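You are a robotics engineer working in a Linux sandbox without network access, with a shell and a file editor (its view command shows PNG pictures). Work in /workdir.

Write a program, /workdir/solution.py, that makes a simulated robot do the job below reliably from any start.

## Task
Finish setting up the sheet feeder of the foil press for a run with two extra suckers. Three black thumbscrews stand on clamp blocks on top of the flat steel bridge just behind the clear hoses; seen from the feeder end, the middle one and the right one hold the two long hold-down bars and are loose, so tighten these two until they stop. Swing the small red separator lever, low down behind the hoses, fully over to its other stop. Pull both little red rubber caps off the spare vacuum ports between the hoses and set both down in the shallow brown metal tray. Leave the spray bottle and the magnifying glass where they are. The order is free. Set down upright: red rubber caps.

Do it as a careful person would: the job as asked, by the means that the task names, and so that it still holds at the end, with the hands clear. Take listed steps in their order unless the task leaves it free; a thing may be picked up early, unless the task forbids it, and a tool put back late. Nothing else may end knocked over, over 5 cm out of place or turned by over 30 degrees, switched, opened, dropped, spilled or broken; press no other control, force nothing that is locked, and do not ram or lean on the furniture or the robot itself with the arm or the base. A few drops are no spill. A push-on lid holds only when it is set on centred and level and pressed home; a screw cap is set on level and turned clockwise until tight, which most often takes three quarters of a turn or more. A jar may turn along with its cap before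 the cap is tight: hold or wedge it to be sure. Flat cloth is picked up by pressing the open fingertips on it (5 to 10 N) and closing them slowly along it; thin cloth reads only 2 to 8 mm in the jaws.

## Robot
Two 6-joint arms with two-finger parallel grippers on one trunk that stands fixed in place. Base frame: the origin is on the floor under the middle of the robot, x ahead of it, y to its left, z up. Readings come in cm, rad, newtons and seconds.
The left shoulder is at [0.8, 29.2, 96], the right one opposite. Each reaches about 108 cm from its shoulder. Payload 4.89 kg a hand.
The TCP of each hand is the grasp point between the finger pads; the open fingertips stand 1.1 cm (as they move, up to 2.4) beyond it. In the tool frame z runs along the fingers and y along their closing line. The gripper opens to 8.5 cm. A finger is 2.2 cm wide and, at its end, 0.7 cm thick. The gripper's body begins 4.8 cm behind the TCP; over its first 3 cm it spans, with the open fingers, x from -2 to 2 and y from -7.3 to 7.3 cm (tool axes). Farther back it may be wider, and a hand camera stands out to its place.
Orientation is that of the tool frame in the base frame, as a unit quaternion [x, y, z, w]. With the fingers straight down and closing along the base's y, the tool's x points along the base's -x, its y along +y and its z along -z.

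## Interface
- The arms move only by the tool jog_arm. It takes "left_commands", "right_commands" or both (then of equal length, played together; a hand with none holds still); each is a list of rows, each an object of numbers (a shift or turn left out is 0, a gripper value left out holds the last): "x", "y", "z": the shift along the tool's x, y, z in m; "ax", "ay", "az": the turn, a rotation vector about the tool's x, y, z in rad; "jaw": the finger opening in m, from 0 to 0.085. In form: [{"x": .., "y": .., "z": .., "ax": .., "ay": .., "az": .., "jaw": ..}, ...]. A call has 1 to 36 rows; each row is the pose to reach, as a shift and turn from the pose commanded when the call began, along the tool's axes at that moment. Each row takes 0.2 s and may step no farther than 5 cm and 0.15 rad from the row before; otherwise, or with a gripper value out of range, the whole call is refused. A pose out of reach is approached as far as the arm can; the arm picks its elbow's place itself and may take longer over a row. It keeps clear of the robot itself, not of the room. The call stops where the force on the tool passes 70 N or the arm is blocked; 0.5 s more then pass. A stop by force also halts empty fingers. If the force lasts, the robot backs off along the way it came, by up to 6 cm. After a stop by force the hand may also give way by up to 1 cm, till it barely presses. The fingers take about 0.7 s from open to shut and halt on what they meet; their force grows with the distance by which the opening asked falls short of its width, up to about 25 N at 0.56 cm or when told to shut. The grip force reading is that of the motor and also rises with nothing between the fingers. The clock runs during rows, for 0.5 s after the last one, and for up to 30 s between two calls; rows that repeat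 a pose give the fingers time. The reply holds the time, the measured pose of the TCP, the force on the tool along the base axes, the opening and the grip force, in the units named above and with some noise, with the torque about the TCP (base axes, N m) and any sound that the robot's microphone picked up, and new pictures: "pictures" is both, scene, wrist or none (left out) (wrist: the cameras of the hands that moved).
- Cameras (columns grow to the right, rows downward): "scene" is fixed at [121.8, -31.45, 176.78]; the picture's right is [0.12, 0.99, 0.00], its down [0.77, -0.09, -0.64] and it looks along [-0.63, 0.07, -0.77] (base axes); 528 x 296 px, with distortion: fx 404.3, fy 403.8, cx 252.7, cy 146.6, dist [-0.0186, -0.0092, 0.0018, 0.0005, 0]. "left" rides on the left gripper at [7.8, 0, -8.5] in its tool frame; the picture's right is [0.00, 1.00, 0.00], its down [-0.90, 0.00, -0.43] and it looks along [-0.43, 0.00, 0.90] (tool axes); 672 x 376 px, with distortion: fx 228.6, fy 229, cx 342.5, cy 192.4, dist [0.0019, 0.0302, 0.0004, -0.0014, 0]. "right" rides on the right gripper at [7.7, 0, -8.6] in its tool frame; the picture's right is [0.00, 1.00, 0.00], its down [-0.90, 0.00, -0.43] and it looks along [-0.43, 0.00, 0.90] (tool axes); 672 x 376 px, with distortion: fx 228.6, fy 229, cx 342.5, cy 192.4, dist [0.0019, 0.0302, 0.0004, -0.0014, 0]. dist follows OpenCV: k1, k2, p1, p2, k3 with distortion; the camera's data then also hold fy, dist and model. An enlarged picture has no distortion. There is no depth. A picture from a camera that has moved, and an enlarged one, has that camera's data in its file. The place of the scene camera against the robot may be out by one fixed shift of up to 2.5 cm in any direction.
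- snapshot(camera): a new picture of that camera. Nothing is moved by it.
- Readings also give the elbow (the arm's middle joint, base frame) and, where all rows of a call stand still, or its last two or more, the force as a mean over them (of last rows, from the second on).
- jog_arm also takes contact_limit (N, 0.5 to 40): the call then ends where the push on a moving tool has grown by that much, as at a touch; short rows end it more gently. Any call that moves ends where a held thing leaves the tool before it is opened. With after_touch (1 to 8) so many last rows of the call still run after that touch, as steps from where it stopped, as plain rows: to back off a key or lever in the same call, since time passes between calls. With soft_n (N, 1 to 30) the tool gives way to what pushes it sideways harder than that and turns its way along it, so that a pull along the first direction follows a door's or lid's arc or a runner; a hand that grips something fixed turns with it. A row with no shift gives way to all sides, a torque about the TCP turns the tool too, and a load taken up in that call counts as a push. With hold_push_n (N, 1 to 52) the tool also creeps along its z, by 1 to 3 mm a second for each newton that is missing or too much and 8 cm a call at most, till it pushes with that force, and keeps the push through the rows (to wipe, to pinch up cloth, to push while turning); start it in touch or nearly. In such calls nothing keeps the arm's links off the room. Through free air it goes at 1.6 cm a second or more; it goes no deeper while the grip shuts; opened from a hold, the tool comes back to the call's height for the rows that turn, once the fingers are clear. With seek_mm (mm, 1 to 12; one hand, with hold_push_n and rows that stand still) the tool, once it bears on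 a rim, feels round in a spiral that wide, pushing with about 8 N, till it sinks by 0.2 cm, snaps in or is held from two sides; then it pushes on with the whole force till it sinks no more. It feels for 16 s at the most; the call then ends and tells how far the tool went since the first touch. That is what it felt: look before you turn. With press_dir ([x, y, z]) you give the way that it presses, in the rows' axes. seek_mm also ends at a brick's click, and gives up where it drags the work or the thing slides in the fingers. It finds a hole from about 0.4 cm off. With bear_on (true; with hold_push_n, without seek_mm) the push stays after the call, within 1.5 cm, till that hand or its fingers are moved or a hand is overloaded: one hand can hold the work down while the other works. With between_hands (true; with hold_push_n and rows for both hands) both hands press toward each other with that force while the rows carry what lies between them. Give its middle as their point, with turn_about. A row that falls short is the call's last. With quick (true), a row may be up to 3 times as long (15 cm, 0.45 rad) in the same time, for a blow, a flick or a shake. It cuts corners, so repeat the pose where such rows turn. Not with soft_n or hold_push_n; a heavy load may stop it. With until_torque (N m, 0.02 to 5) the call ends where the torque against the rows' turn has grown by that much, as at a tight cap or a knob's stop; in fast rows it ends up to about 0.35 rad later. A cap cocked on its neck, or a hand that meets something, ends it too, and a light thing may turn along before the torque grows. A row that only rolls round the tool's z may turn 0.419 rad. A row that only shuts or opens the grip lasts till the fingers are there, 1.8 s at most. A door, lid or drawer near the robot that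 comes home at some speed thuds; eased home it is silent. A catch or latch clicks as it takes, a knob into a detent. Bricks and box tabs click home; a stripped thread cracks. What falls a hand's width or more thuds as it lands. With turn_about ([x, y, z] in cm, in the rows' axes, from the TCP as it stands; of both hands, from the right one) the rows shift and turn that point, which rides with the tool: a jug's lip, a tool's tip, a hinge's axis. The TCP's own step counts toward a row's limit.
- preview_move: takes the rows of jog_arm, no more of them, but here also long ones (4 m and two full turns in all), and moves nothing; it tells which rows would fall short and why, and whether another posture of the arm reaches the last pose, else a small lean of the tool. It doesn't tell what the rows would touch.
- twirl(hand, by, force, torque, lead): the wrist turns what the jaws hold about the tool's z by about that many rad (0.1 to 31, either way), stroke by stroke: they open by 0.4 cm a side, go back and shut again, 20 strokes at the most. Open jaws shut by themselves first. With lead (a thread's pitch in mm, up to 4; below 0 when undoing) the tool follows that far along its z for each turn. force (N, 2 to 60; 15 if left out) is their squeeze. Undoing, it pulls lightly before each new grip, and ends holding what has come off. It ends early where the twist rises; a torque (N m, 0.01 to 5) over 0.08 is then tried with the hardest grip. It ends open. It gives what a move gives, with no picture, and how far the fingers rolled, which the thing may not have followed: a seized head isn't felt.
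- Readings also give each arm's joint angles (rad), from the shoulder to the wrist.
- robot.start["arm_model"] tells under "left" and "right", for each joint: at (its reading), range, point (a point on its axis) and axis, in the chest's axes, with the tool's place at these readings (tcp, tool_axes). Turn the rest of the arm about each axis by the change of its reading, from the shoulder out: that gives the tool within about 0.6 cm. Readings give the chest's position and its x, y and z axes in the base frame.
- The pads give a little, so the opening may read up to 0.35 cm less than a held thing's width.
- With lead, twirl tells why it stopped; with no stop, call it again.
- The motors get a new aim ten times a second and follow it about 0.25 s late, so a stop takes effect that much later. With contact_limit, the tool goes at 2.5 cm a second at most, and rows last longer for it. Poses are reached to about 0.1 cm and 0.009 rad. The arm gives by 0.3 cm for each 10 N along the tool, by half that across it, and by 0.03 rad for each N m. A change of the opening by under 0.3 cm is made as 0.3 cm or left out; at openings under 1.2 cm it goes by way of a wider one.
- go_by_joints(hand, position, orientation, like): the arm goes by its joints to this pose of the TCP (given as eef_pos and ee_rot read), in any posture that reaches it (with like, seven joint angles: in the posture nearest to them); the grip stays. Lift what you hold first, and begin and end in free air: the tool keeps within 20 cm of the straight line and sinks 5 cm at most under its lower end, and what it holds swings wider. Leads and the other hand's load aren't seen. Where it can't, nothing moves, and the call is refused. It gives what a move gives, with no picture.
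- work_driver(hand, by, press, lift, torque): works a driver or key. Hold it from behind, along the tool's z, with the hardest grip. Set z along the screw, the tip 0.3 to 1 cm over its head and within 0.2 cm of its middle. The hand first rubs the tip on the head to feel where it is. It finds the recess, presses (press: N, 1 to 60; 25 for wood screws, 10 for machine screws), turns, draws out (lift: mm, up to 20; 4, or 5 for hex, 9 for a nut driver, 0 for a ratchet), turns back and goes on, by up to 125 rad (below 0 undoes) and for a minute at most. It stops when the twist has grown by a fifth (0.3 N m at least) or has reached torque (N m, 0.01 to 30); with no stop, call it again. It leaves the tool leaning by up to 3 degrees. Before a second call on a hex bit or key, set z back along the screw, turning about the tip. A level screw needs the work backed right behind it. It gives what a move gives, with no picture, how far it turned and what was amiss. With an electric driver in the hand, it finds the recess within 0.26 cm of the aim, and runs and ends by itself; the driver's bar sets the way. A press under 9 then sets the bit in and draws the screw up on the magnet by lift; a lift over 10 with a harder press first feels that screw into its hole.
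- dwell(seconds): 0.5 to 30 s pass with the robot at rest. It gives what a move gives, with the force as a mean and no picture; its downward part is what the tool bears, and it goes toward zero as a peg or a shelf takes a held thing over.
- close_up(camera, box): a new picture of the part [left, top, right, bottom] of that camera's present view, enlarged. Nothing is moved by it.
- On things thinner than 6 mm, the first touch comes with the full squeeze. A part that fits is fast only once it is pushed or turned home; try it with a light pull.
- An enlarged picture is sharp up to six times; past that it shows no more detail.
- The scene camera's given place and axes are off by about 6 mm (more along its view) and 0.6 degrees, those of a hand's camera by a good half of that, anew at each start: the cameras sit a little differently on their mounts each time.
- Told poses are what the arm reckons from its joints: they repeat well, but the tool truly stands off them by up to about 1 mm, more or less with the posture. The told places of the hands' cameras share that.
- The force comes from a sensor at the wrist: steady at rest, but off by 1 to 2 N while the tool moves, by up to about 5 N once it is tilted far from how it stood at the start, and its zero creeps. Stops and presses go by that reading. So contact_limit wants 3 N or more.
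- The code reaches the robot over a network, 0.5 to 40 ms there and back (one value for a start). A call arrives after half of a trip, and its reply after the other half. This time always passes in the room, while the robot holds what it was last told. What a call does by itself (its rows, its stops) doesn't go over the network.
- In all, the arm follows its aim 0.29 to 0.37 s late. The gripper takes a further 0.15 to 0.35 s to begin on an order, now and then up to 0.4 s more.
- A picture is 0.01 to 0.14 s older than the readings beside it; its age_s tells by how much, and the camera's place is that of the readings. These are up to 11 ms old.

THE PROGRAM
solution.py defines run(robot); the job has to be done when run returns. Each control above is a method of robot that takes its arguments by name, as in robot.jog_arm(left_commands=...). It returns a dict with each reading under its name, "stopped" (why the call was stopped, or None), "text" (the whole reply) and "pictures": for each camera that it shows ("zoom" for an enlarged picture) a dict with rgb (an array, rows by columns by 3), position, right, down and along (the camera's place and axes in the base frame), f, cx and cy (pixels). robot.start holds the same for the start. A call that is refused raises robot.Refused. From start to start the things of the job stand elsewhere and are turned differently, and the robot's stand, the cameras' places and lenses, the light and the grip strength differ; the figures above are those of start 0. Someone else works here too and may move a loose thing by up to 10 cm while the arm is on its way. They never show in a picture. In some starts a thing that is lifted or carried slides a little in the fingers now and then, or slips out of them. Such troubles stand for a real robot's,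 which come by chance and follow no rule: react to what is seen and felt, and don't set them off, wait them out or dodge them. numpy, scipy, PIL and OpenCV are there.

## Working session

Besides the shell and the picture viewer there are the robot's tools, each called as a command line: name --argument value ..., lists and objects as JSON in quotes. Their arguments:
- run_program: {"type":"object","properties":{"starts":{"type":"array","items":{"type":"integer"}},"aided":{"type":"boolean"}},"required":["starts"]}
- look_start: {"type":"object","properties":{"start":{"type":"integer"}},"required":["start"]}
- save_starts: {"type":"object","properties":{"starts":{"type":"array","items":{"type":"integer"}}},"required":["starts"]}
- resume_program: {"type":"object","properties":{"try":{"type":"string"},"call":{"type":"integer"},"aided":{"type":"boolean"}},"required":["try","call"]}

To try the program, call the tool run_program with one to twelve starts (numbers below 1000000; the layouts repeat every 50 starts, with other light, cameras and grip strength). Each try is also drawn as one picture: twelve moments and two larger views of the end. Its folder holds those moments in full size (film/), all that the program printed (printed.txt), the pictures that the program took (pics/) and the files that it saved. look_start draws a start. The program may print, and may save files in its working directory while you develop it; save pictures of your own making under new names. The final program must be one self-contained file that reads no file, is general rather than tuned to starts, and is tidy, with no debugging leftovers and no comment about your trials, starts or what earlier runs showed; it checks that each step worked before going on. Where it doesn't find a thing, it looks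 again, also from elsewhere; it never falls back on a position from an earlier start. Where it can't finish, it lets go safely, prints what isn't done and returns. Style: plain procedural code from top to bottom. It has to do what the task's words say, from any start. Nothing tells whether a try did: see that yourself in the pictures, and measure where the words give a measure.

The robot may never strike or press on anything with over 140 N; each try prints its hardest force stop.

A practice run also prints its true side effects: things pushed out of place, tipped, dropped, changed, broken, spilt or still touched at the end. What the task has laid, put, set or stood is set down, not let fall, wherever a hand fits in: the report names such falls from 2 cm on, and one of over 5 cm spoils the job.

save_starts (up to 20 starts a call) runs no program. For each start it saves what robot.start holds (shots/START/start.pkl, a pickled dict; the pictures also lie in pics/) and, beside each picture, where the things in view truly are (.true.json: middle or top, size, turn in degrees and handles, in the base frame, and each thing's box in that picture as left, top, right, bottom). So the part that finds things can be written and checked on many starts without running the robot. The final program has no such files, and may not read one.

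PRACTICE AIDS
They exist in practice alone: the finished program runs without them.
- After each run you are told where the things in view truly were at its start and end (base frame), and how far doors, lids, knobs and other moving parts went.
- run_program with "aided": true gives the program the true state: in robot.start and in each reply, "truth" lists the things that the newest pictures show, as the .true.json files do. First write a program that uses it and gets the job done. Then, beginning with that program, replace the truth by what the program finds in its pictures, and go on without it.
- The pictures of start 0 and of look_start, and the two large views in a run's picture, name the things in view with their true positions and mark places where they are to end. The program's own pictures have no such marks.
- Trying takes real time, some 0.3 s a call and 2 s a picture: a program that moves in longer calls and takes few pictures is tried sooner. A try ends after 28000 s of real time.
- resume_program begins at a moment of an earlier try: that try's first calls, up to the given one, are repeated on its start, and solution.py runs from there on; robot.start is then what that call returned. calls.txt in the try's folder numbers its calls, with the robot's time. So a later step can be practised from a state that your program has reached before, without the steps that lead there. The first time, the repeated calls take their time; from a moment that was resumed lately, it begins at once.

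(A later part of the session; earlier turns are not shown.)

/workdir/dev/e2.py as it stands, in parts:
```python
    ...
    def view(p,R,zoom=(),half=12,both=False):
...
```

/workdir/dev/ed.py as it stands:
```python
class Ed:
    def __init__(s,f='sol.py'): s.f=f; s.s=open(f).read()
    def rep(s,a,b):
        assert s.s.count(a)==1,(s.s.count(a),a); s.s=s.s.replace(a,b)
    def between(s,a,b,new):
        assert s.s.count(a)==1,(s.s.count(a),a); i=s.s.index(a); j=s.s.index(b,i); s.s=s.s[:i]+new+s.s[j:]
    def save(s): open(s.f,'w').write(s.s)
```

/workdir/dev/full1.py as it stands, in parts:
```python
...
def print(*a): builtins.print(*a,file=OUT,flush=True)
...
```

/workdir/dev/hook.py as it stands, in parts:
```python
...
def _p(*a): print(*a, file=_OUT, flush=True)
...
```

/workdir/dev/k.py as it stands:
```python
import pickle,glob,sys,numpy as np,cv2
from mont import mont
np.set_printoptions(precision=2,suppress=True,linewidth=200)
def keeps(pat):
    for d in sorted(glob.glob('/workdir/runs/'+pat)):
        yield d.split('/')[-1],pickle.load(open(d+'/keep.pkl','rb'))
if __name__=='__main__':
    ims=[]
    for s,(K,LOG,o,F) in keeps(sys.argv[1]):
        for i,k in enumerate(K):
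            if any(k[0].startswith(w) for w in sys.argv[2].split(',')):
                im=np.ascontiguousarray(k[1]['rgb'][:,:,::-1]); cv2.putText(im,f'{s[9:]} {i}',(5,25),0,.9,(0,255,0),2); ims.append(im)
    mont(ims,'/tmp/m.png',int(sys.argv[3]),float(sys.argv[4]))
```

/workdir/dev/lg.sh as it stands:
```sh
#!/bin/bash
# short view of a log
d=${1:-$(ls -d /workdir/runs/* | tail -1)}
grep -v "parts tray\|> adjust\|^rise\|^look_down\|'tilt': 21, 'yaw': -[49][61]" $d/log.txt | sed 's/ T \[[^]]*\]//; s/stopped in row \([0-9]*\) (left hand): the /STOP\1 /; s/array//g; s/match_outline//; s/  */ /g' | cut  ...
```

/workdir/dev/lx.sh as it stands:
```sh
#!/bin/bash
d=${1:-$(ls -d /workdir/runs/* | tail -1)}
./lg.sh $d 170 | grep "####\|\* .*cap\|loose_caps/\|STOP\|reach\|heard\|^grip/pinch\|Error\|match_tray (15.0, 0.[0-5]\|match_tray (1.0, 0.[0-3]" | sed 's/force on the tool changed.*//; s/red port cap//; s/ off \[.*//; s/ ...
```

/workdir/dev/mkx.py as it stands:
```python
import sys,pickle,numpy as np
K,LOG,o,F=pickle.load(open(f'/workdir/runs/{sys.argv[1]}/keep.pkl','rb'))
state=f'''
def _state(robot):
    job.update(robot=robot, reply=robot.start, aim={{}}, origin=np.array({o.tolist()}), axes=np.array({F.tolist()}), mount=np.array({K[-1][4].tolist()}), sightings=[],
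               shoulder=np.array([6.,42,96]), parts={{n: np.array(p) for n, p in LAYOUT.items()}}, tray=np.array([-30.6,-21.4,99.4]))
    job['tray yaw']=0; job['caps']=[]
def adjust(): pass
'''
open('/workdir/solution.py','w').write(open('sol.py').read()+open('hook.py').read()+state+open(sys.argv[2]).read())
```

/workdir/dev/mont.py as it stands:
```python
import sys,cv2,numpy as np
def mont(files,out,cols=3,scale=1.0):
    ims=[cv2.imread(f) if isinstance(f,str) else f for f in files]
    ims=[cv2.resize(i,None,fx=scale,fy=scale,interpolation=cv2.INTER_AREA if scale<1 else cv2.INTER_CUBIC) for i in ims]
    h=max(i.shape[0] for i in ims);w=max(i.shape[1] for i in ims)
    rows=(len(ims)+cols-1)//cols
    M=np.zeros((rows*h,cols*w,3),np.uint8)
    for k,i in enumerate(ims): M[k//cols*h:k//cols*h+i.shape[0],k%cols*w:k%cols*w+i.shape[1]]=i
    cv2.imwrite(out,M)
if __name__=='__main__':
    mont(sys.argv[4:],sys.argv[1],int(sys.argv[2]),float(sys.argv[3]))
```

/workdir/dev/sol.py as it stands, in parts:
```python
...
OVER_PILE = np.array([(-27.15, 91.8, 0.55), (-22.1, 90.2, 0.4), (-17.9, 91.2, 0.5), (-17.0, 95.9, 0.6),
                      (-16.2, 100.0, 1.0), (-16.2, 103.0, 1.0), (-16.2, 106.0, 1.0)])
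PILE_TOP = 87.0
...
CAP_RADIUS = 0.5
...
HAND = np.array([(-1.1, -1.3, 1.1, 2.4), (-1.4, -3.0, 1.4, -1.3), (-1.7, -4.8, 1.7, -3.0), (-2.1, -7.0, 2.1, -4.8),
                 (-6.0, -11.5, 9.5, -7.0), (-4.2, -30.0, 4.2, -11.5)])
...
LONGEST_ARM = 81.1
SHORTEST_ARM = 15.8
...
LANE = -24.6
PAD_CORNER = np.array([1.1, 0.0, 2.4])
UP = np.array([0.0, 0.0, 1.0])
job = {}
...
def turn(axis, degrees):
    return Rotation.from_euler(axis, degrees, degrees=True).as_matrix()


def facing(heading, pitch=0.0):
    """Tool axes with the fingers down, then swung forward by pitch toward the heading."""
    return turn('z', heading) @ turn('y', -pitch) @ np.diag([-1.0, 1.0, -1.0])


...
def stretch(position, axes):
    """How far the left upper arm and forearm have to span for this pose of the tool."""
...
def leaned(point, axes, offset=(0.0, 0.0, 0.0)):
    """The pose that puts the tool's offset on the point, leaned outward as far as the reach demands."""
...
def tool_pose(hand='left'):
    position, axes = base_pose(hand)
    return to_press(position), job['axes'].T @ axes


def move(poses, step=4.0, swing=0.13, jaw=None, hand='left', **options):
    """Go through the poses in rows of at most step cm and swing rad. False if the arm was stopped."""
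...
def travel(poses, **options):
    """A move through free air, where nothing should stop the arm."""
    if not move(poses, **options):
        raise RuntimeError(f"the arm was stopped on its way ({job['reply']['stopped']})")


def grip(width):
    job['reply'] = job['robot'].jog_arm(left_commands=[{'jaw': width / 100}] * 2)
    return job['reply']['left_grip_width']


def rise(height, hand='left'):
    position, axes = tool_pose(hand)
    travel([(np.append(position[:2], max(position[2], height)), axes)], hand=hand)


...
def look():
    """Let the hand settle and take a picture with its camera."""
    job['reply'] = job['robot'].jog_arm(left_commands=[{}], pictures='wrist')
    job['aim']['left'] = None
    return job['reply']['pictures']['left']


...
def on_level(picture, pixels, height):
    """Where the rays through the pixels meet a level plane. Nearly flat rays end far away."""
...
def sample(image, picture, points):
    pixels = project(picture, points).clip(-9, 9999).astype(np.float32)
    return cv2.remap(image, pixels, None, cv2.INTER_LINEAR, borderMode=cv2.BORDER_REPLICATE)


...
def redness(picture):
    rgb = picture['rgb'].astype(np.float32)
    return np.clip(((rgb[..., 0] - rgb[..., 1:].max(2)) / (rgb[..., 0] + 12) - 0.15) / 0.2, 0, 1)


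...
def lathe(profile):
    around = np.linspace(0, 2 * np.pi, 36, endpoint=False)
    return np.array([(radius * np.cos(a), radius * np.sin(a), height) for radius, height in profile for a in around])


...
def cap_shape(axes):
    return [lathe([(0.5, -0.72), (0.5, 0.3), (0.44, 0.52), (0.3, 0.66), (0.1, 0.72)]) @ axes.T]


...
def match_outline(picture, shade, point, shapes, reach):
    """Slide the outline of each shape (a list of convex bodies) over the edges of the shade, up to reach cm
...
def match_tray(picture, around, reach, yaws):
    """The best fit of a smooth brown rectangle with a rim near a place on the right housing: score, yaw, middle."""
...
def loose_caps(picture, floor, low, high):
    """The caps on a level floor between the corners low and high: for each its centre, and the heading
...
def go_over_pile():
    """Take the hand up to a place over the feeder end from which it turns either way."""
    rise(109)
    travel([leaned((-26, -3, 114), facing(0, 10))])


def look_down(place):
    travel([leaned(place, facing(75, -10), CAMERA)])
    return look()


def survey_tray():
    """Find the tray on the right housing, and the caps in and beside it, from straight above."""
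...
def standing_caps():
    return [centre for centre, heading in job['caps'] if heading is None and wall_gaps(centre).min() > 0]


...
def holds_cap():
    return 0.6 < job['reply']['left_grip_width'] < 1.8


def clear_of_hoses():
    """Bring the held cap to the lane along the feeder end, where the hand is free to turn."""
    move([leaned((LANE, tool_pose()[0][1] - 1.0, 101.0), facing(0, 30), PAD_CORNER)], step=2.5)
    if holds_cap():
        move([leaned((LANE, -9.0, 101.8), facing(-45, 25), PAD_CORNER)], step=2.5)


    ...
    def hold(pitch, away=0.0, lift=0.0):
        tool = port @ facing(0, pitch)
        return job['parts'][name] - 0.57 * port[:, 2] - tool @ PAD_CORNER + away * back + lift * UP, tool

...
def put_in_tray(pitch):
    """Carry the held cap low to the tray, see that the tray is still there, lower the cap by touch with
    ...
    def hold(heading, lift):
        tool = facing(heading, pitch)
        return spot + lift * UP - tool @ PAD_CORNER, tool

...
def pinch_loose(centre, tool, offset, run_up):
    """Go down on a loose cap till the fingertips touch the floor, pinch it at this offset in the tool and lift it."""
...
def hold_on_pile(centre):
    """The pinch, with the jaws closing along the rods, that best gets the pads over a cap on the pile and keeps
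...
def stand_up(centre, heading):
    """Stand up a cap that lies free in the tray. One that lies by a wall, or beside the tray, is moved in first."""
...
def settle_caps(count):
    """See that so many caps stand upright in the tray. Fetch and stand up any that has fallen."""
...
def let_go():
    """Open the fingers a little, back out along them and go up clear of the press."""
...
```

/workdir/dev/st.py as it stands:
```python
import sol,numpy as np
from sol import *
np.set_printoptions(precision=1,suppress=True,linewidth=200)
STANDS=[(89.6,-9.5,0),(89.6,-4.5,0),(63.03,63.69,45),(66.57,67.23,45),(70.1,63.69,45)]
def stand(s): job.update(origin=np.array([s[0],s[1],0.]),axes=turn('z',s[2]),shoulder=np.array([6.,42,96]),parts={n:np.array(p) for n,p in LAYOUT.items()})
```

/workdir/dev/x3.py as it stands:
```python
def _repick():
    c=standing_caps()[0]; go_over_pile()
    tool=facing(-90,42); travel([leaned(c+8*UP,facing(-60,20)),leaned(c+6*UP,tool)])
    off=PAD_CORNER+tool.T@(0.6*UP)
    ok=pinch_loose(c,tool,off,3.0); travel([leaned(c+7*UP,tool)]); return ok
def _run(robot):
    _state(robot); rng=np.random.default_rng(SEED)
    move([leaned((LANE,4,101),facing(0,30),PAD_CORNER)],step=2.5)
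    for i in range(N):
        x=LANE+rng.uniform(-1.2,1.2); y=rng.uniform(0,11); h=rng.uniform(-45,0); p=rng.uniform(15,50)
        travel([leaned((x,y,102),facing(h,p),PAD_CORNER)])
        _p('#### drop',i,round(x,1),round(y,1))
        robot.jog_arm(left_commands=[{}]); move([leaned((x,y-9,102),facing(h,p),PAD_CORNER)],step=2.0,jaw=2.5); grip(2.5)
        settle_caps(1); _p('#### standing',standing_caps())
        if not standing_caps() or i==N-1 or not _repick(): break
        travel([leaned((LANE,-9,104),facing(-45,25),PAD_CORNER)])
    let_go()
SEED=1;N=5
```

```bash
cd /workdir/dev; python - <<'E'
from ed import Ed
e=Ed()
e.between("OVER_PILE = np.array(","PILE_TOP =","""OVER_PILE = np.array([(-27.4, 90.5, 0.6), (-22.5, 90.35, 0.25), (-18.7, 92.0, 0.5), (-16.2, 90.0, 0.9), (-17.2, 96.0, 0.6),
                      (-16.0, 100.0, 0.9), (-16.0, 103.0, 0.9), (-16.0, 106.0, 0.9)])
""")
e.between("def hold_on_pile(","def stand_up(",'''def holds_on_pile(centre):
    """The pinches within reach for a cap on the pile, with the jaws closing along the rods. Gives for each the pitch,
    the cap's offset in the tool, and the lesser of two margins: of the pads over the cap and of the hand to the rods."""
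    holds = []
    for pitch in range(-20, 46, 2):
        tool, sin, cos = facing(0, pitch), np.sin(np.radians(pitch)), np.cos(np.radians(pitch))
        if not SHORTEST_ARM < stretch(centre - 2.2 * tool[:, 2], tool) < LONGEST_ARM:
            continue
        for x in np.arange(-1.5, 1.6, 0.1):
            offset = np.array([x, 0.0, PAD_CORNER[2] - (CAP_RADIUS - 0.1 - PAD_CORNER[0] * abs(sin) + x * sin) / cos])
            circles = ((np.insert(OVER_PILE[:, :2], 1, centre[1], axis=1) - centre) @ tool + offset)[:, None, ::2]
            outside = np.maximum(HAND[:, :2] - circles, circles - HAND[:, 2:]).clip(0)
            room = (np.linalg.norm(outside, axis=2).min(1) - OVER_PILE[:, 2]).min()
            holds.append((pitch, offset, min(room, (PAD_CORNER - abs(offset))[::2].min() + 0.35)))
    return holds


def fetch_from_pile(missed):
    """Search the pile of card for a fallen cap, reach it between the rods and lay it in the tray.
    The pitches that have missed it are kept in the list, so that the next try comes another way."""
    go_over_pile()
    for place in ((LANE, 3, 124), (-32, 6, 122), (-20, 0, 127)):
        caps = loose_caps(look_down(place), PILE_TOP, (-33, -11), (-15, 22))
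        if caps:
            break
    else:
        return False
    centre = np.append(caps[0][0][:2], PILE_TOP + CAP_RADIUS)
    holds = [hold for hold in holds_on_pile(centre) if hold[2] > -0.2]
    if not holds:
        return False
    pitch, offset, _ = max(holds, key=lambda hold: hold[2] - 0.15 * sum(abs(hold[0] - other) < 6 for other in missed))
    travel([leaned((-27, centre[1], 114), facing(0, 10))])
    if pinch_loose(centre, facing(0, pitch), offset, 13.0):
        clear_of_hoses()
        put_in_tray(pitch)
    else:
        missed.append(pitch)
    return True


''')
e.rep("    for _ in range(7):\n        if not survey_tray()","    missed = []\n    for _ in range(7):\n        if not survey_tray()")
e.rep("elif not fetch_from_pile():","elif not fetch_from_pile(missed):")
e.save()
E
python - <<'E'
from st import *
for s,y in ((0,-8),(2,0),(2,12)):
  stand(STANDS[s]); print('\n',s,y)
  for x in np.arange(-30,-16.9,0.5):
    p,o,m=max(holds_on_pile(np.array([x,y,87.5])),key=lambda h:h[2]); print(x,round(m,2),p,round(o[0],1),end=' | ')
E
```

```text
 0 -8
-30.0 0.75 0 -0.7 | -29.5 0.75 0 -0.7 | -29.0 0.63 4 -0.7 | -28.5 0.51 6 -0.9 | -28.0 0.39 10 -1.0 | -27.5 0.22 12 -1.2 | -27.0 0.31 -10 1.1 | -26.5 0.47 -8 0.9 | -26.0 0.56 -6 0.7 | -25.5 0.68 -2 0.6 | -25.0 0.72 2 0.4 | -24.5 0.71 2 -0.1 | -24.0 0.69 2 -0.6 | -23.5 0.62 4 -0.8 | -23.0 0.45 8 -1.0 | -22.5 0.29 12 -1.1 | -22.0 0.15 14 -1.3 | -21.5 0.05 14 1.4 | -21.0 0.15 16 1.2 | -20.5 0.27 18 0.9 | -20.0 0.29 22 0.7 | -19.5 0.29 26 0.5 | -19.0 0.28 28 0.2 | -18.5 0.23 34 0.2 | -18.0 0.16 40 0.3 | -17.5 0.02 42 0.2 | -17.0 -0.15 42 0.0 | 
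 2 0
-30.0 0.75 0 -0.7 | -29.5 0.75 0 -0.7 | -29.0 0.63 4 -0.7 | -28.5 0.51 6 -0.9 | -28.0 0.39 10 -1.0 | -27.5 0.22 12 -1.2 | -27.0 0.31 -10 1.1 | -26.5 0.47 -8 0.9 | -26.0 0.56 -6 0.7 | -25.5 0.68 -2 0.6 | -25.0 0.72 2 0.4 | -24.5 0.71 2 -0.1 | -24.0 0.69 2 -0.6 | -23.5 0.62 4 -0.8 | -23.0 0.45 8 -1.0 | -22.5 0.29 12 -1.1 | -22.0 0.15 14 -1.3 | -21.5 0.05 14 1.4 | -21.0 0.15 16 1.2 | -20.5 0.27 18 0.9 | -20.0 0.29 22 0.7 | -19.5 0.29 26 0.5 | -19.0 0.28 28 0.2 | -18.5 0.23 34 0.2 | -18.0 0.16 40 0.3 | -17.5 0.02 42 0.2 | -17.0 -0.15 42 0.0 | 
 2 12
-30.0 0.75 0 -0.7 | -29.5 0.75 0 -0.7 | -29.0 0.63 4 -0.7 | -28.5 0.51 6 -0.9 | -28.0 0.39 10 -1.0 | -27.5 0.22 12 -1.2 | -27.0 0.31 -10 1.1 | -26.5 0.47 -8 0.9 | -26.0 0.56 -6 0.7 | -25.5 0.68 -2 0.6 | -25.0 0.72 2 0.4 | -24.5 0.71 2 -0.1 | -24.0 0.69 2 -0.6 | -23.5 0.62 4 -0.8 | -23.0 0.45 8 -1.0 | -22.5 0.29 12 -1.1 | -22.0 0.15 14 -1.3 | -21.5 0.05 14 1.4 | -21.0 0.15 16 1.2 | -20.5 0.27 18 0.9 | -20.0 0.29 22 0.7 | -19.5 0.29 26 0.5 | -19.0 0.28 28 0.2 | -18.5 0.23 34 0.2 | -18.0 0.04 34 0.0 | -17.5 -0.1 36 -0.2 | -17.0 -0.25 36 -0.4 | 
```

```bash
cd /workdir/dev; sed -i 's/SEED=1;N=5/SEED=2;N=7/; s/p=rng.uniform(15,50)/p=rng.uniform(10,35)/' x3.py; python mkx.py 017_start1100 x3.py
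```

```text
(no output)
```

resume_program --try "017_start1100" --call 101 --aided true

```text
start 1100: the program ran to its end; ended at 388 s after 114 calls; force stops 0; side effects: none; picture: runs/019_start1100/film.png
truly, at the start (base frame, cm): near left bar thumbscrew middle [89.6, 1.0, 96.8], turned to 60.0 degrees (shut 0.0, open 120.0); red separator lever middle [81.0, -10.5, 92.6], turned to 0.0 degrees (shut 0.0, open 40.0); near right bar thumbscrew middle [89.6, -9.5, 96.9], turned to 60.0 degrees (shut 0.0, open 120.0); right red port cap middle [74.0, -4.8, 98.2], turned -91.0 degrees; shallow parts tray top [59.0, -31.0, 99.4], turned -90.0 degrees; left red port cap middle [74.0, 2.4, 98.2], turned -91.0 degrees; spray bottle middle [43.6, -45.5, 101.5], turned 5.0 degrees; magnifying glass middle [44.0, -62.0, 88.9], turned -85.0 degrees; shallow parts tray middle [59.0, -31.0, 99.7], turned -90.0 degrees; spray bottle trigger middle [40.0, -45.8, 110.5], turned to -0.0 degrees (shut 0.0, open 20.0); right sucker hose middle [75.6, -12.9, 101.6]; main vacuum hose middle [78.9, -24.5, 101.3]; middle sucker hose middle [75.7, -2.3, 102.2]; air blast knob middle [80.0, -37.9, 94.2], turned to 0.0 degrees (shut -120.0, open 120.0); ruler middle [68.0, -45.0, 88.1], turned -1.0 degrees; blank cream card middle [69.4, -4.0, 87.0], its own corners [[58.9, 10.9, 87.0], [58.9, -18.8, 87.0], [79.9, -18.8, 87.0], [79.9, 10.9, 87.0]], 100% lying open
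truly, at the end (base frame, cm): near left bar thumbscrew middle [89.6, 1.0, 96.8], turned to -0.0 degrees (shut 0.0, open 120.0); red separator lever middle [81.9, -10.5, 92.2], turned to 40.0 degrees (shut 0.0, open 40.0); near right bar thumbscrew middle [89.6, -9.5, 96.9], turned to -0.0 degrees (shut 0.0, open 120.0); right red port cap middle [60.8, -35.6, 100.0], turned 7.0 degrees; shallow parts tray top [59.0, -31.4, 99.4], turned -90.0 degrees; spray bottle middle [43.6, -45.5, 101.5], turned 5.0 degrees; magnifying glass middle [44.0, -62.0, 88.9], turned -85.0 degrees; shallow parts tray middle [59.0, -31.4, 99.7], turned -90.0 degrees; spray bottle trigger middle [40.0, -45.8, 110.5], turned to -0.0 degrees (shut 0.0, open 20.0); main vacuum hose middle [78.9, -24.5, 101.3]; right sucker hose middle [75.6, -12.9, 101.6]; middle sucker hose middle [75.7, -2.3, 102.2]; air blast knob middle [80.0, -37.9, 94.2], turned to 0.0 degrees (shut -120.0, open 120.0); sheet gap knob middle [89.0, -26.2, 97.3], turned to 0.0 degrees (shut 0.0, open 180.0); ruler middle [68.0, -45.0, 88.1], turned -1.0 degrees; left sucker hose middle [75.7, 7.6, 101.2]
truly, parts that move: near left bar thumbscrew turns from 0 (shut) to 120 (open) degrees: 60 at the start, -0 to 60 on the way, -0 at the end; red separator lever turns from 0 (shut) to 40 (open) degrees: 0 at the start, 0 to 40 on the way, 40 at the end; near right bar thumbscrew turns from 0 (shut) to 120 (open) degrees: 60 at the start, -0 to 60.1 on the way, -0 at the end; spray bottle trigger turns from 0 (shut) to 20 (open) degrees: -0 at the start, -0 to -0 on the way, -0 at the end; air blast knob turns from -120 (shut) to 120 (open) degrees: 0 at the start, 0 to 0 on the way, 0 at the end; sucker carriage slides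 from 0 (shut) to 50 (open) mm: -0 at the start, -0 to -0 on the way, -0 at the end; sucker bar slides from 0 (shut) to 8 (open) mm: -0.2 at the start, -0.2 to -0.2 on the way, -0.2 at the end; pile table slides from 0 (shut) to -100 (open) mm: -0 at the start, -0 to -0 on the way, -0 at the end
```

```bash
cd /workdir/dev; sed -i 's/| awk/| grep -v "^grip.pinch_loose t\\|^pinch_loose t\\|10[23]\\.[0-9 ]*\\] {\\|^ t" | sed "s,[a-z_]*\\/\\(fetch\\|stand_up\\)[a-z_\\/]* t[0-9.]*,\\1,; s/left hand out of reach.*/REACH/" | awk/' lx.sh; ./lx.sh | head -110
```

```text
#### drop 0 -25.2 3.3
 t172.4 [-24.57 -5.87 104.46] w 2.52 0.2 heard: thud
 * right  [-26.1 1.3 87.9] {'tilt': 159, 'yaw': 130.0}
 > fetch_from_pile up 0.70 lie 0.43 flip 0.41 at [-26.33 1.13 87.5 ] #0 0.70
pinch_loose/fetch_from_pile/settle t203.1 [-25.16 1.11 89.59] w 2.52 0.1 STOP12 
grip/pinch_loose/fetch_from_pile/s t205.7 [-25.18 1.12 89.68] w 1.07 24.7
 * right  [-28.8 -23.9 102.9] {'tilt': 146, 'yaw': 27.0}
put_in_tray/fetch_from_pile/settle t217.2 [-28.88 -23.79 104.88] w 1.07 24.6 left hand out of reach, approached as far as the arm can: row 2 (row 2: join
put_in_tray/fetch_from_pile/settle t219.0 [-28.92 -23.57 104.42] w 1.07 24.5 left hand out of reach, approached as far as the arm can: row 5 (row 5: join
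put_in_tray/fetch_from_pile/settle t220.5 [-29.03 -23.48 104.11] w 1.07 24.5 left hand out of reach, approached as far as the arm can: row 4 (row 4: joint
put_in_tray/fetch_from_pile t223.1 [-29.19 -23.29 105.05] w 2.16 0.0 left hand out of reach, approached as far as the arm can: row 2 (row 2: joint 3 at 
 * right  [-28.7 -25.1 100. ] {'tilt': 91, 'yaw': 8.0}
 > survey_tray up 0.57 lie 0.74 flip 0.70 at [-28.75 -25.31 99.9 ] #11 0.74
pinch_loose/stand_up/settle_caps t243.4 [-29.2 -23.78 102.31] w 2.44 0.0 STOP6 
grip/pinch_loose/stand_up/settle_c t245.9 [-29.22 -23.76 102.6 ] w 0.0 20.3
 * right  [-28.7 -25.4 100. ] {'tilt': 91, 'yaw': 0.0}
 > survey_tray up 0.57 lie 0.75 flip 0.71 at [-28.76 -25.59 99.9 ] #10 0.75
pinch_loose/stand_up/settle_caps t269.1 [-29.19 -24.01 102.31] w 2.48 0.0 STOP6 
grip/pinch_loose/stand_up/settle_c t271.8 [-29.18 -23.99 102.61] w 0.0 15.0
pinch_loose/stand_up/settle_caps t272.9 [-29.63 -23.53 104.45] w 0.0 20.3 STOP3 held thing left the tool; the commanded pose is now the 
 * right  [-28.8 -25.5 100. ] {'tilt': 91, 'yaw': -1.0}
 > survey_tray up 0.57 lie 0.74 flip 0.70 at [-28.84 -25.63 99.9 ] #10 0.74
pinch_loose/stand_up/settle_caps t294.8 [-29.37 -24.11 102.29] w 2.48 0.0 STOP5 
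grip/pinch_loose/stand_up/settle_c t297.4 [-29.39 -24.11 102.59] w 0.0 19.2
 * right  [-28.8 -25.6 100. ] {'tilt': 91, 'yaw': 2.0}
 > survey_tray up 0.57 lie 0.74 flip 0.71 at [-28.84 -25.79 99.9 ] #10 0.74
pinch_loose/stand_up/settle_caps t320.4 [-29.36 -24.25 102.32] w 2.48 0.1 STOP5 
grip/pinch_loose/stand_up/settle_c t323.1 [-29.41 -24.24 102.56] w 0.0 20.0
 * right  [-28.8 -25.8 100. ] {'tilt': 95, 'yaw': 11.0}
 > survey_tray up 0.56 lie 0.74 flip 0.70 at [-28.79 -26.01 99.9 ] #11 0.74
pinch_loose/stand_up/settle_caps t345.8 [-29.34 -24.45 102.3 ] w 2.48 0.0 STOP6 
grip/pinch_loose/stand_up/settle_c t348.4 [-29.39 -24.42 102.57] w 0.0 20.8
 * right  [-28.8 -25.9 100. ] {'tilt': 95, 'yaw': 9.0}
 > survey_tray up 0.57 lie 0.74 flip 0.70 at [-28.79 -26.13 99.9 ] #11 0.74
pinch_loose/stand_up/settle_caps t371.1 [-29.26 -24.53 102.31] w 2.48 0.0 STOP5 
grip/pinch_loose/stand_up/settle_c t373.9 [-29.29 -24.52 102.56] w 0.0 20.4
 * right  [-28.7 -26.1 100. ] {'tilt': 95, 'yaw': 7.0}
 > survey_tray up 0.57 lie 0.74 flip 0.69 at [-28.79 -26.25 99.9 ] #11 0.74
#### standing []sed: -e expression #1, char 107: unknown option to 's'
```

```bash
cd /workdir/dev; python - <<'E'
from k import *
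ims=[]
for pat in ('019_*','018_*','017_start1100','017_start1206','017_start1259','016_start1154','016_start1311','016_start1367','016_start1475'):
  for s,(K,LOG,o,F) in keeps(pat):
    z=[k for k in K if k[0].startswith('zoom enlarge/loose')]
    for k in (z[:3] if pat[:3] in('019','018') else z[-1:]):
        im=k[1]['rgb'][:,:,::-1]; im=cv2.resize(np.ascontiguousarray(im[109:269,256:416]),(240,240),interpolation=cv2.INTER_CUBIC); cv2.putText(im,s[:3]+s[9:],(3,16),0,.55,(0,255,0),1); ims.append(im)
mont(ims,'/tmp/m.png',5,1)
E
```

```text
(no output)
```

View /tmp/m.png

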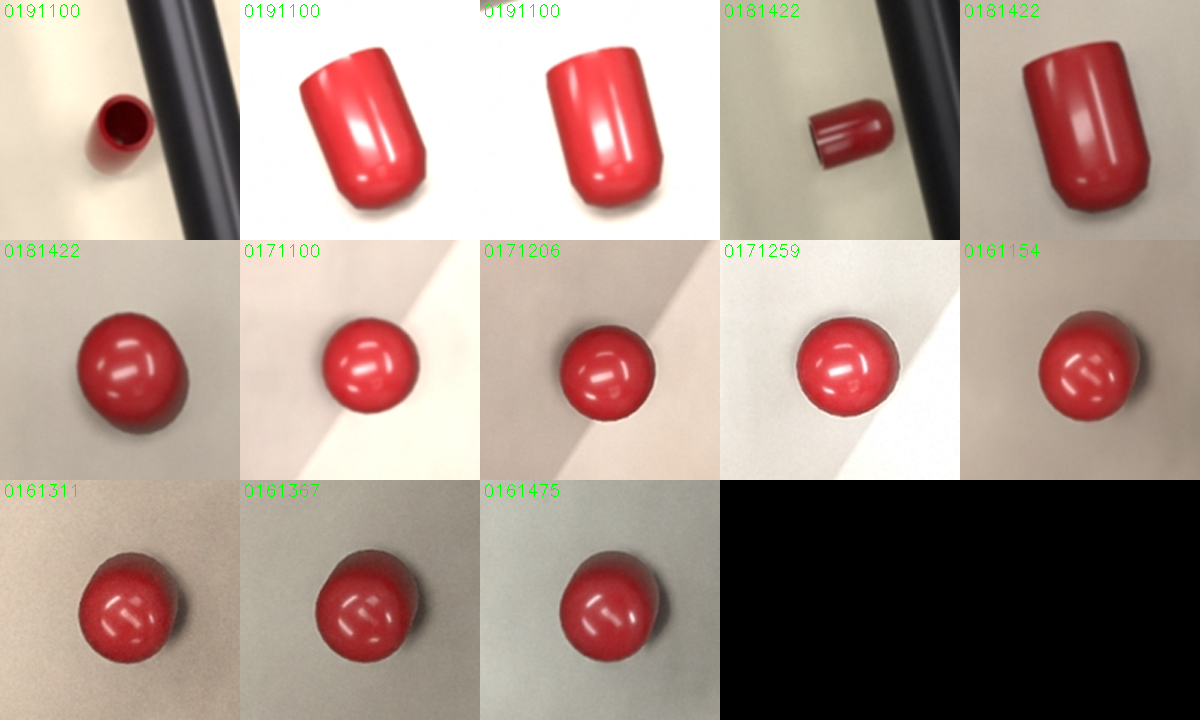

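```bash
cd /workdir/dev; python - <<'E'
from ed import Ed
e=Ed()
e.between("def loose_caps(","    _, _, stats",'''def shows_hollow(picture, centre):
    """Whether a cap seen from above stands on its head, with its dark inside in view."""
    red = sample(picture['rgb'][..., 0], picture, centre + lathe([(radius, 0.5) for radius in (0.15, 0.25, 0.35, 0.42)])[None])
    return np.percentile(red, 20) < 0.55 * np.percentile(red, 90)


def loose_caps(picture, floor, low, high):
    """The caps on a level floor between the corners low and high: for each its centre, and the heading
    of its closed end if it has fallen over, or None if it stands upright."""
''')
e.rep("            caps.append((centre, headings[best]))","            caps.append((centre, 0 if best == 0 and shows_hollow(zoom, centre) else headings[best]))")
e.between("def free_spot():","def pinch_loose(",'''def tray_hold(spot, pitch, lift=0.0):
    """The pose with the pads' low corners over a spot, coming from the pile's side as far as the reach allows."""
    for heading in range(-90, -50, 3):
        tool = facing(heading, pitch)
        if stretch(spot + 2.0 * UP - tool @ PAD_CORNER, tool) < LONGEST_ARM:
            break
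    return leaned(spot + lift * UP, tool, PAD_CORNER)


def free_spot(pitch):
    """A place on the tray's floor, within reach and away from the walls, where the hand spares the caps that stand there."""
    spots = [job['tray'] + turn('z', job['tray yaw']) @ (x / 2, y / 2, 0.0) for x in range(-5, 6) for y in range(-4, 5)]
    caps, tool = standing_caps(), facing(-75, pitch)
    wanted = job['tray'] + ((-1.0, 2.0, 0.0) if caps else (1.5, -1.0, 0.0))

    def cost(spot):
        crowding = sum(max(0.0, 3.8 - np.linalg.norm((spot - cap)[:2])) + max(0.0, (cap - spot)[1]) for cap in caps)
        too_far = max(0.0, stretch(spot - tool @ PAD_CORNER, tool) - LONGEST_ARM + 1.0)
        return np.linalg.norm(spot - wanted) + 10 * crowding + 3 * too_far

    return min(spots, key=cost)


def put_in_tray(pitch):
    """Carry the held cap low to the tray, see that the tray is still there, lower the cap by touch with
    the hand at this pitch, and let go."""
    if holds_cap():
        move([tray_hold(free_spot(pitch), 15, 3.0)], step=2.5)
    if holds_cap() and match_tray(look(), job['tray'], 1.0, [job['tray yaw']])[0] < 0.28:
        survey_tray()
        go_over_pile()
        move([tray_hold(free_spot(pitch), 15, 6.0)], step=2.5)
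    spot = free_spot(pitch)
    if holds_cap():
        move([tray_hold(spot, pitch, 3.0), tray_hold(spot, pitch, 1.4)], step=1.5)
    if holds_cap():
        move([tray_hold(spot, pitch, -0.8)], step=0.1, contact_limit=3)
    grip(2.2)
    position, tool = tool_pose()
    travel([leaned(position + 3.0 * UP, tool)], step=1.0)


''')
e.rep("    position, axes = tool_pose(hand)\n    travel([(np.append(position[:2], max(position[2], height)), axes)], hand=hand)","    position, axes = tool_pose(hand)\n    travel([(np.append(position[:2], max(position[2], height)), axes)], hand=hand)")
e.rep("    rise(109)\n    travel([leaned((-26, -3, 114), facing(0, 10))])","    position, axes = tool_pose()\n    travel([leaned(np.append(position[:2], max(position[2], 108)), axes), leaned((-26, -3, 114), facing(0, 10))])")
e.save()
E
cat > lx.py <<'E'
import re,sys,glob
d=sys.argv[1] if len(sys.argv)>1 else sorted(glob.glob('/workdir/runs/*'))[-1]
last=None
for l in open(d+'/log.txt'):
    l=re.sub(r' +',' ',l.strip()); o=None
    if l.startswith('####') or 'Error' in l or l.startswith('File'): o=l[:110]
    elif l.startswith('* ') and 'cap' in l and not re.search(r'10[2-9]\.\d *\]|11\d\.\d *\]|98\.2\]',l): o=re.sub(r"red port cap|[{}':]",'',l)
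    elif '> match_outline loose' in l: o='  saw '+re.sub(r'.*?(up .*?) off.*',r'\1',l)
    elif '> match_tray' in l:
        r,s=map(float,re.search(r'\(([\d.]+), (-?[\d.]+)',l).groups())
        if s<(0.58 if r>2 else 0.38): o=l[:80]
    elif 'reach' in l: o='  REACH '+l.split(' F ')[0]
    elif l.startswith('grip/pinch_loose/'): o='  pinch '+re.sub(r'.*t[\d.]+ (\[.*?\]).* w (\S+).*',r'\1 \2',l)
    elif 'stopped' in l and not re.search(r'row (1[0-9])',l) and not l.startswith(('pinch_loose t','knob','swing')): o='  STOP '+l.split(' F ')[0]+re.search(r' row \d+',l).group(0)+(' LEFT' if 'left the tool' in l else '')
    if o and o!=last: print(o.replace('array',''))
    if o and o.startswith('*'): last=o
E
python - <<'E'
from k import *
from st import *
import sol
for pat in ('019_*','018_*','017_*','016_*'):
  for s,(K,LOG,o,F) in keeps(pat):
    out=[]
    for k in [k for k in K if k[0].startswith('zoom enlarge/loose')][:4]:
        job.update(origin=k[2],axes=k[3],mount=k[4]); z=k[1]; fl=87 if 'fetch' in k[0] else 99.4
        pt=on_level(z,[[336,189]],fl+.5)[0]
        (s0,px),(s1,_)=match_outline(z,redness(z),pt,[cap_shape(np.eye(3))]*2,1.0)
        if s0<0.65: continue
        c=on_level(z,px,fl+.72)[0]; red = sample(z['rgb'][..., 0], z, c + lathe([(radius, 0.5) for radius in (0.15, 0.25, 0.35, 0.42)])[None]); out.append(round(np.percentile(red,20)/np.percentile(red,90),2).item())
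    print(s,out,end='; ')
for s in STANDS[:3]:
    stand(s); job.update(tray=np.array([-30.6,-21.4,99.4]),caps=[]); job['tray yaw']=0; print('\n',s)
    for caps in ([],[(np.array([-29.1,-22.4,100.1]),None)]):
        job['caps']=caps
        for p in (-6,0,42,72):
            sp=free_spot(p); R=tray_hold(sp,p)[1]; print('  ',p,sp[:2],round(np.degrees(np.arctan2(-R[1,0],-R[0,0]))),round(np.degrees(np.arccos(-R[2,2]))),end='')
        print()
E
```

```text
019_start1100 [0.39]; 018_start1422 [0.8]; 017_start1100 [0.81, 0.8, 0.8]; 017_start1206 [0.8, 0.82, 0.79]; 017_start1259 [0.85, 0.85, 0.83]; 017_start1422 [0.78, 0.77, 0.79]; 016_start1100 []; 016_start1154 [0.83, 0.8, 0.81]; 016_start1206 []; 016_start1259 []; 016_start1311 [0.8, 0.81, 0.79, 0.79]; 016_start1367 [0.82, 0.81, 0.76, 0.82]; 016_start1422 [0.77]; 016_start1475 [0.82, 0.79, 0.81]; 
 (89.6, -9.5, 0)
   -6 [-33.1 -19.4] -51 4   0 [-33.1 -19.4] -51 4   42 [-29.1 -22.4] -90 42   72 [-29.1 -22.4] -90 72
   -6 [-33.1 -19.4] -51 4   0 [-33.1 -19.4] -51 4   42 [-31.6 -19.4] -90 42   72 [-31.6 -19.4] -90 72

 (89.6, -4.5, 0)
   -6 [-33.1 -19.4] -51 4   0 [-31.6 -19.9] -90 0   42 [-29.1 -22.4] -90 42   72 [-29.1 -22.4] -90 72
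   -6 [-33.1 -19.4] -51 4   0 [-31.6 -19.4] -90 0   42 [-31.6 -19.4] -90 42   72 [-31.6 -19.4] -90 72

 (63.03, 63.69, 45)
   -6 [-29.1 -22.4] -90 6   0 [-29.1 -22.4] -90 0   42 [-29.1 -22.4] -90 42   72 [-29.1 -22.4] -90 72
   -6 [-31.6 -19.4] -90 6   0 [-31.6 -19.4] -90 0   42 [-31.6 -19.4] -90 42   72 [-31.6 -19.4] -90 72
```

```bash
cd /workdir/dev; python mkx.py 017_start1100 x3.py
```

```text
(no output)
```

resume_program --try "017_start1100" --call 101 --aided true

```text
start 1100: the program ran to its end; ended at 229 s after 31 calls; force stops 0; side effects: port right/cap was dropped, not set down; right red port cap was let fall 11 cm into its place; picture: runs/020_start1100/film.png
truly, at the start (base frame, cm): near left bar thumbscrew middle [89.6, 1.0, 96.8], turned to 60.0 degrees (shut 0.0, open 120.0); red separator lever middle [81.0, -10.5, 92.6], turned to 0.0 degrees (shut 0.0, open 40.0); near right bar thumbscrew middle [89.6, -9.5, 96.9], turned to 60.0 degrees (shut 0.0, open 120.0); right red port cap middle [74.0, -4.8, 98.2], turned -91.0 degrees; shallow parts tray top [59.0, -31.0, 99.4], turned -90.0 degrees; left red port cap middle [74.0, 2.4, 98.2], turned -91.0 degrees; spray bottle middle [43.6, -45.5, 101.5], turned 5.0 degrees; magnifying glass middle [44.0, -62.0, 88.9], turned -85.0 degrees; shallow parts tray middle [59.0, -31.0, 99.7], turned -90.0 degrees; spray bottle trigger middle [40.0, -45.8, 110.5], turned to -0.0 degrees (shut 0.0, open 20.0); right sucker hose middle [75.6, -12.9, 101.6]; main vacuum hose middle [78.9, -24.5, 101.3]; middle sucker hose middle [75.7, -2.3, 102.2]; air blast knob middle [80.0, -37.9, 94.2], turned to 0.0 degrees (shut -120.0, open 120.0); ruler middle [68.0, -45.0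, 88.1], turned -1.0 degrees; blank cream card middle [69.4, -4.0, 87.0], its own corners [[58.9, 10.9, 87.0], [58.9, -18.8, 87.0], [79.9, -18.8, 87.0], [79.9, 10.9, 87.0]], 100% lying open
truly, at the end (base frame, cm): near left bar thumbscrew middle [89.6, 1.0, 96.8], turned to -0.0 degrees (shut 0.0, open 120.0); red separator lever middle [81.9, -10.5, 92.2], turned to 40.0 degrees (shut 0.0, open 40.0); near right bar thumbscrew middle [89.6, -9.5, 96.9], turned to -0.0 degrees (shut 0.0, open 120.0); right red port cap middle [75.6, -20.9, 71.7], turned -90.0 degrees; shallow parts tray top [59.0, -31.0, 99.4], turned -90.0 degrees; spray bottle middle [43.6, -45.5, 101.5], turned 5.0 degrees; magnifying glass middle [44.0, -62.0, 88.9], turned -85.0 degrees; middle sucker hose middle [75.7, -2.3, 102.2]; right sucker hose middle [75.6, -12.9, 101.6]; left sucker hose middle [75.7, 7.6, 101.2]; spray bottle trigger middle [40.0, -45.8, 110.5], turned to -0.0 degrees (shut 0.0, open 20.0); main vacuum hose middle [78.9, -24.5, 101.3]; grey sensor cable middle [81.5, 14.8, 99.1]; sucker carriage middle [75.2, -3.4, 90.2], slid to -0.0 (shut 0.0, open 5.0); sucker bar middle [74.8, -4.8, 89.8], slid to -0.02 (shut 0.0, open 0.8); spare clamp thumbscrew middle [89.6, 13.2, 96.9], turned to 0.0 degrees (shut 0.0, open 120.0)
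truly, parts that move: near left bar thumbscrew turns from 0 (shut) to 120 (open) degrees: 60 at the start, -0 to 60 on the way, -0 at the end; red separator lever turns from 0 (shut) to 40 (open) degrees: 0 at the start, 0 to 40 on the way, 40 at the end; near right bar thumbscrew turns from 0 (shut) to 120 (open) degrees: 60 at the start, -0 to 60 on the way, -0 at the end; spray bottle trigger turns from 0 (shut) to 20 (open) degrees: -0 at the start, -0 to -0 on the way, -0 at the end; air blast knob turns from -120 (shut) to 120 (open) degrees: 0 at the start, 0 to 0 on the way, 0 at the end; sucker carriage slides from 0 (shut) to 50 (open) mm: -0 at the start, -0 to -0 on the way, -0 at the end; sucker bar slides from 0 (shut) to 8 (open) mm: -0.2 at the start, -0.2 to -0.2 on the way, -0.2 at the end; pile table slides from 0 (shut) to -100 (open) mm: -0 at the start, -0 to -0 on the way, -0 at the end
```

```bash
cd /workdir/dev; python lx.py | head -120
```

```text
#### drop 0 -25.2 3.3
* right  [-22. -1.2 87.6] tilt 89, yaw -138.0
  saw up 0.35 lie 0.50 flip 0.46 at [-21.78 -1.55 87.5 ] #14 0.50
  pinch [-23.89 -1.23 89.76] 0.0
* right  [-13.9 -11.4 71.7] tilt 96, yaw -90.0
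  saw up 0.21 lie 0.19 flip 0.16 at [-23.11 -16.75 99.9 ] #0 0.21
#### standing []
```

```bash
cd /workdir/dev; python - <<'E'
from ed import Ed
e=Ed()
e.rep("LANE = -24.6","LANE = -24.8")
e.rep("        move([(tool_pose()[0] + 0.1 * UP, tool)])\n        grip(0.0)\n","        move([(tool_pose()[0] + 0.1 * UP, tool)], jaw=1.9)\n        for width in (1.5, 1.2, 0.0):\n            grip(width)\n")
e.save()
E
cat > x4.py <<'E'
def _repick():
    c=standing_caps()[0]; go_over_pile()
    tool=facing(-90,42); travel([leaned(c+8*UP,facing(-60,20)),leaned(c+6*UP,tool)])
    off=PAD_CORNER+tool.T@(0.6*UP)
    ok=pinch_loose(c,tool,off,3.0); travel([leaned(c+5*UP,tool)]); return ok
def _run(robot):
    _state(robot); rng=np.random.default_rng(SEED)
    clear_of_hoses()
    for i,(x,y) in enumerate(SPOTS):
        h=rng.uniform(-100,-50); p=rng.uniform(-5,5)
        s=job['tray']+(x,y,0)
        travel([leaned(s+3*UP,facing(h,30),PAD_CORNER),leaned(s+2.0*UP,facing(h,p),PAD_CORNER)])
        _p('#### drop',i,x,y)
        grip(2.5); position,tool=tool_pose(); travel([leaned(position+3*UP,tool)])
        settle_caps(1); _p('#### standing',standing_caps())
        if not standing_caps() or i==len(SPOTS)-1 or not _repick(): break
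    let_go()
SEED=1;SPOTS=[(0,0),(4.6,0),(0,-3.8),(-4.6,1),(1,3.8),(4.4,-3.6),(-4.4,3.6)]
E
python mkx.py 017_start1422 x4.py
```

```text
(no output)
```

resume_program --try "017_start1422" --call 97 --aided true

```text
start 1422: the program ran to its end; ended at 1123 s after 457 calls; force stops 0; side effects: parts tray was pushed out of place; picture: runs/021_start1422/film.png
truly, at the start (base frame, cm): near left bar thumbscrew middle [55.6, 71.1, 96.8], turned to 60.0 degrees (shut 0.0, open 120.0); red separator lever middle [57.6, 56.9, 92.6], turned to 0.0 degrees (shut 0.0, open 40.0); near right bar thumbscrew middle [63.0, 63.7, 96.9], turned to 60.0 degrees (shut 0.0, open 120.0); right red port cap middle [48.6, 56.1, 98.2], turned -46.0 degrees; shallow parts tray top [56.6, 26.9, 99.4], turned -45.0 degrees; left red port cap middle [43.6, 61.1, 98.2], turned -46.0 degrees; spray bottle middle [55.3, 7.1, 101.5], turned -117.0 degrees; magnifying glass middle [67.2, -3.0, 88.9], turned -41.0 degrees; middle sucker hose middle [48.0, 59.0, 102.2]; right sucker hose middle [55.5, 51.4, 101.6]; spray bottle trigger middle [57.0, 10.4, 110.5], turned to -0.0 degrees (shut 0.0, open 20.0); left sucker hose middle [41.1, 66.0, 101.2]; main vacuum hose middle [66.0, 45.6, 101.3]; sucker carriage middle [48.5, 57.9, 90.2], slid to -0.0 (shut 0.0, open 5.0); sucker bar middle [49.2, 56.6, 89.8], slid to -0.02 (shut 0.0, open 0.8); shallow parts tray middle [56.6, 26.9, 99.7], turned -45.0 degrees
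truly, at the end (base frame, cm): near left bar thumbscrew middle [55.6, 71.1, 96.8], turned to -0.0 degrees (shut 0.0, open 120.0); red separator lever middle [58.3, 57.6, 92.2], turned to 40.0 degrees (shut 0.0, open 40.0); near right bar thumbscrew middle [63.0, 63.7, 96.9], turned to -0.0 degrees (shut 0.0, open 120.0); right red port cap middle [53.1, 26.2, 100.2], turned 132.0 degrees; shallow parts tray top [51.4, 25.1, 99.5], turned -36.0 degrees; spray bottle middle [55.3, 7.1, 101.5], turned -117.0 degrees; magnifying glass middle [67.2, -3.0, 88.9], turned -41.0 degrees; shallow parts tray middle [51.4, 25.1, 99.7], turned -36.0 degrees; spray bottle trigger middle [57.0, 10.4, 110.5], turned to -0.0 degrees (shut 0.0, open 20.0); right sucker hose middle [55.5, 51.4, 101.6]; main vacuum hose middle [66.0, 45.6, 101.3]; middle sucker hose middle [48.0, 59.0, 102.2]; air blast knob middle [76.3, 36.9, 94.2], turned to 0.0 degrees (shut -120.0, open 120.0); sheet gap knob middle [74.4, 51.5, 97.3], turned to 0.0 degrees (shut 0.0, open 180.0); left sucker hose middle [41.1, 66.0, 101.2]; sucker bar middle [49.2, 56.6, 89.8], slid to -0.02 (shut 0.0, open 0.8)
truly, parts that move: near left bar thumbscrew turns from 0 (shut) to 120 (open) degrees: 60 at the start, -0 to 60 on the way, -0 at the end; red separator lever turns from 0 (shut) to 40 (open) degrees: 0 at the start, 0 to 40 on the way, 40 at the end; near right bar thumbscrew turns from 0 (shut) to 120 (open) degrees: 60 at the start, -0 to 60 on the way, -0 at the end; spray bottle trigger turns from 0 (shut) to 20 (open) degrees: -0 at the start, -0 to -0 on the way, -0 at the end; sucker carriage slides from 0 (shut) to 50 (open) mm: -0 at the start, -0 to -0 on the way, -0 at the end; sucker bar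 slides from 0 (shut) to 8 (open) mm: -0.2 at the start, -0.2 to -0.2 on the way, -0.2 at the end; pile table slides from 0 (shut) to -100 (open) mm: -0 at the start, -0 to -0 on the way, -0 at the end; air blast knob turns from -120 (shut) to 120 (open) degrees: 0 at the start, 0 to 0 on the way, 0 at the end
```

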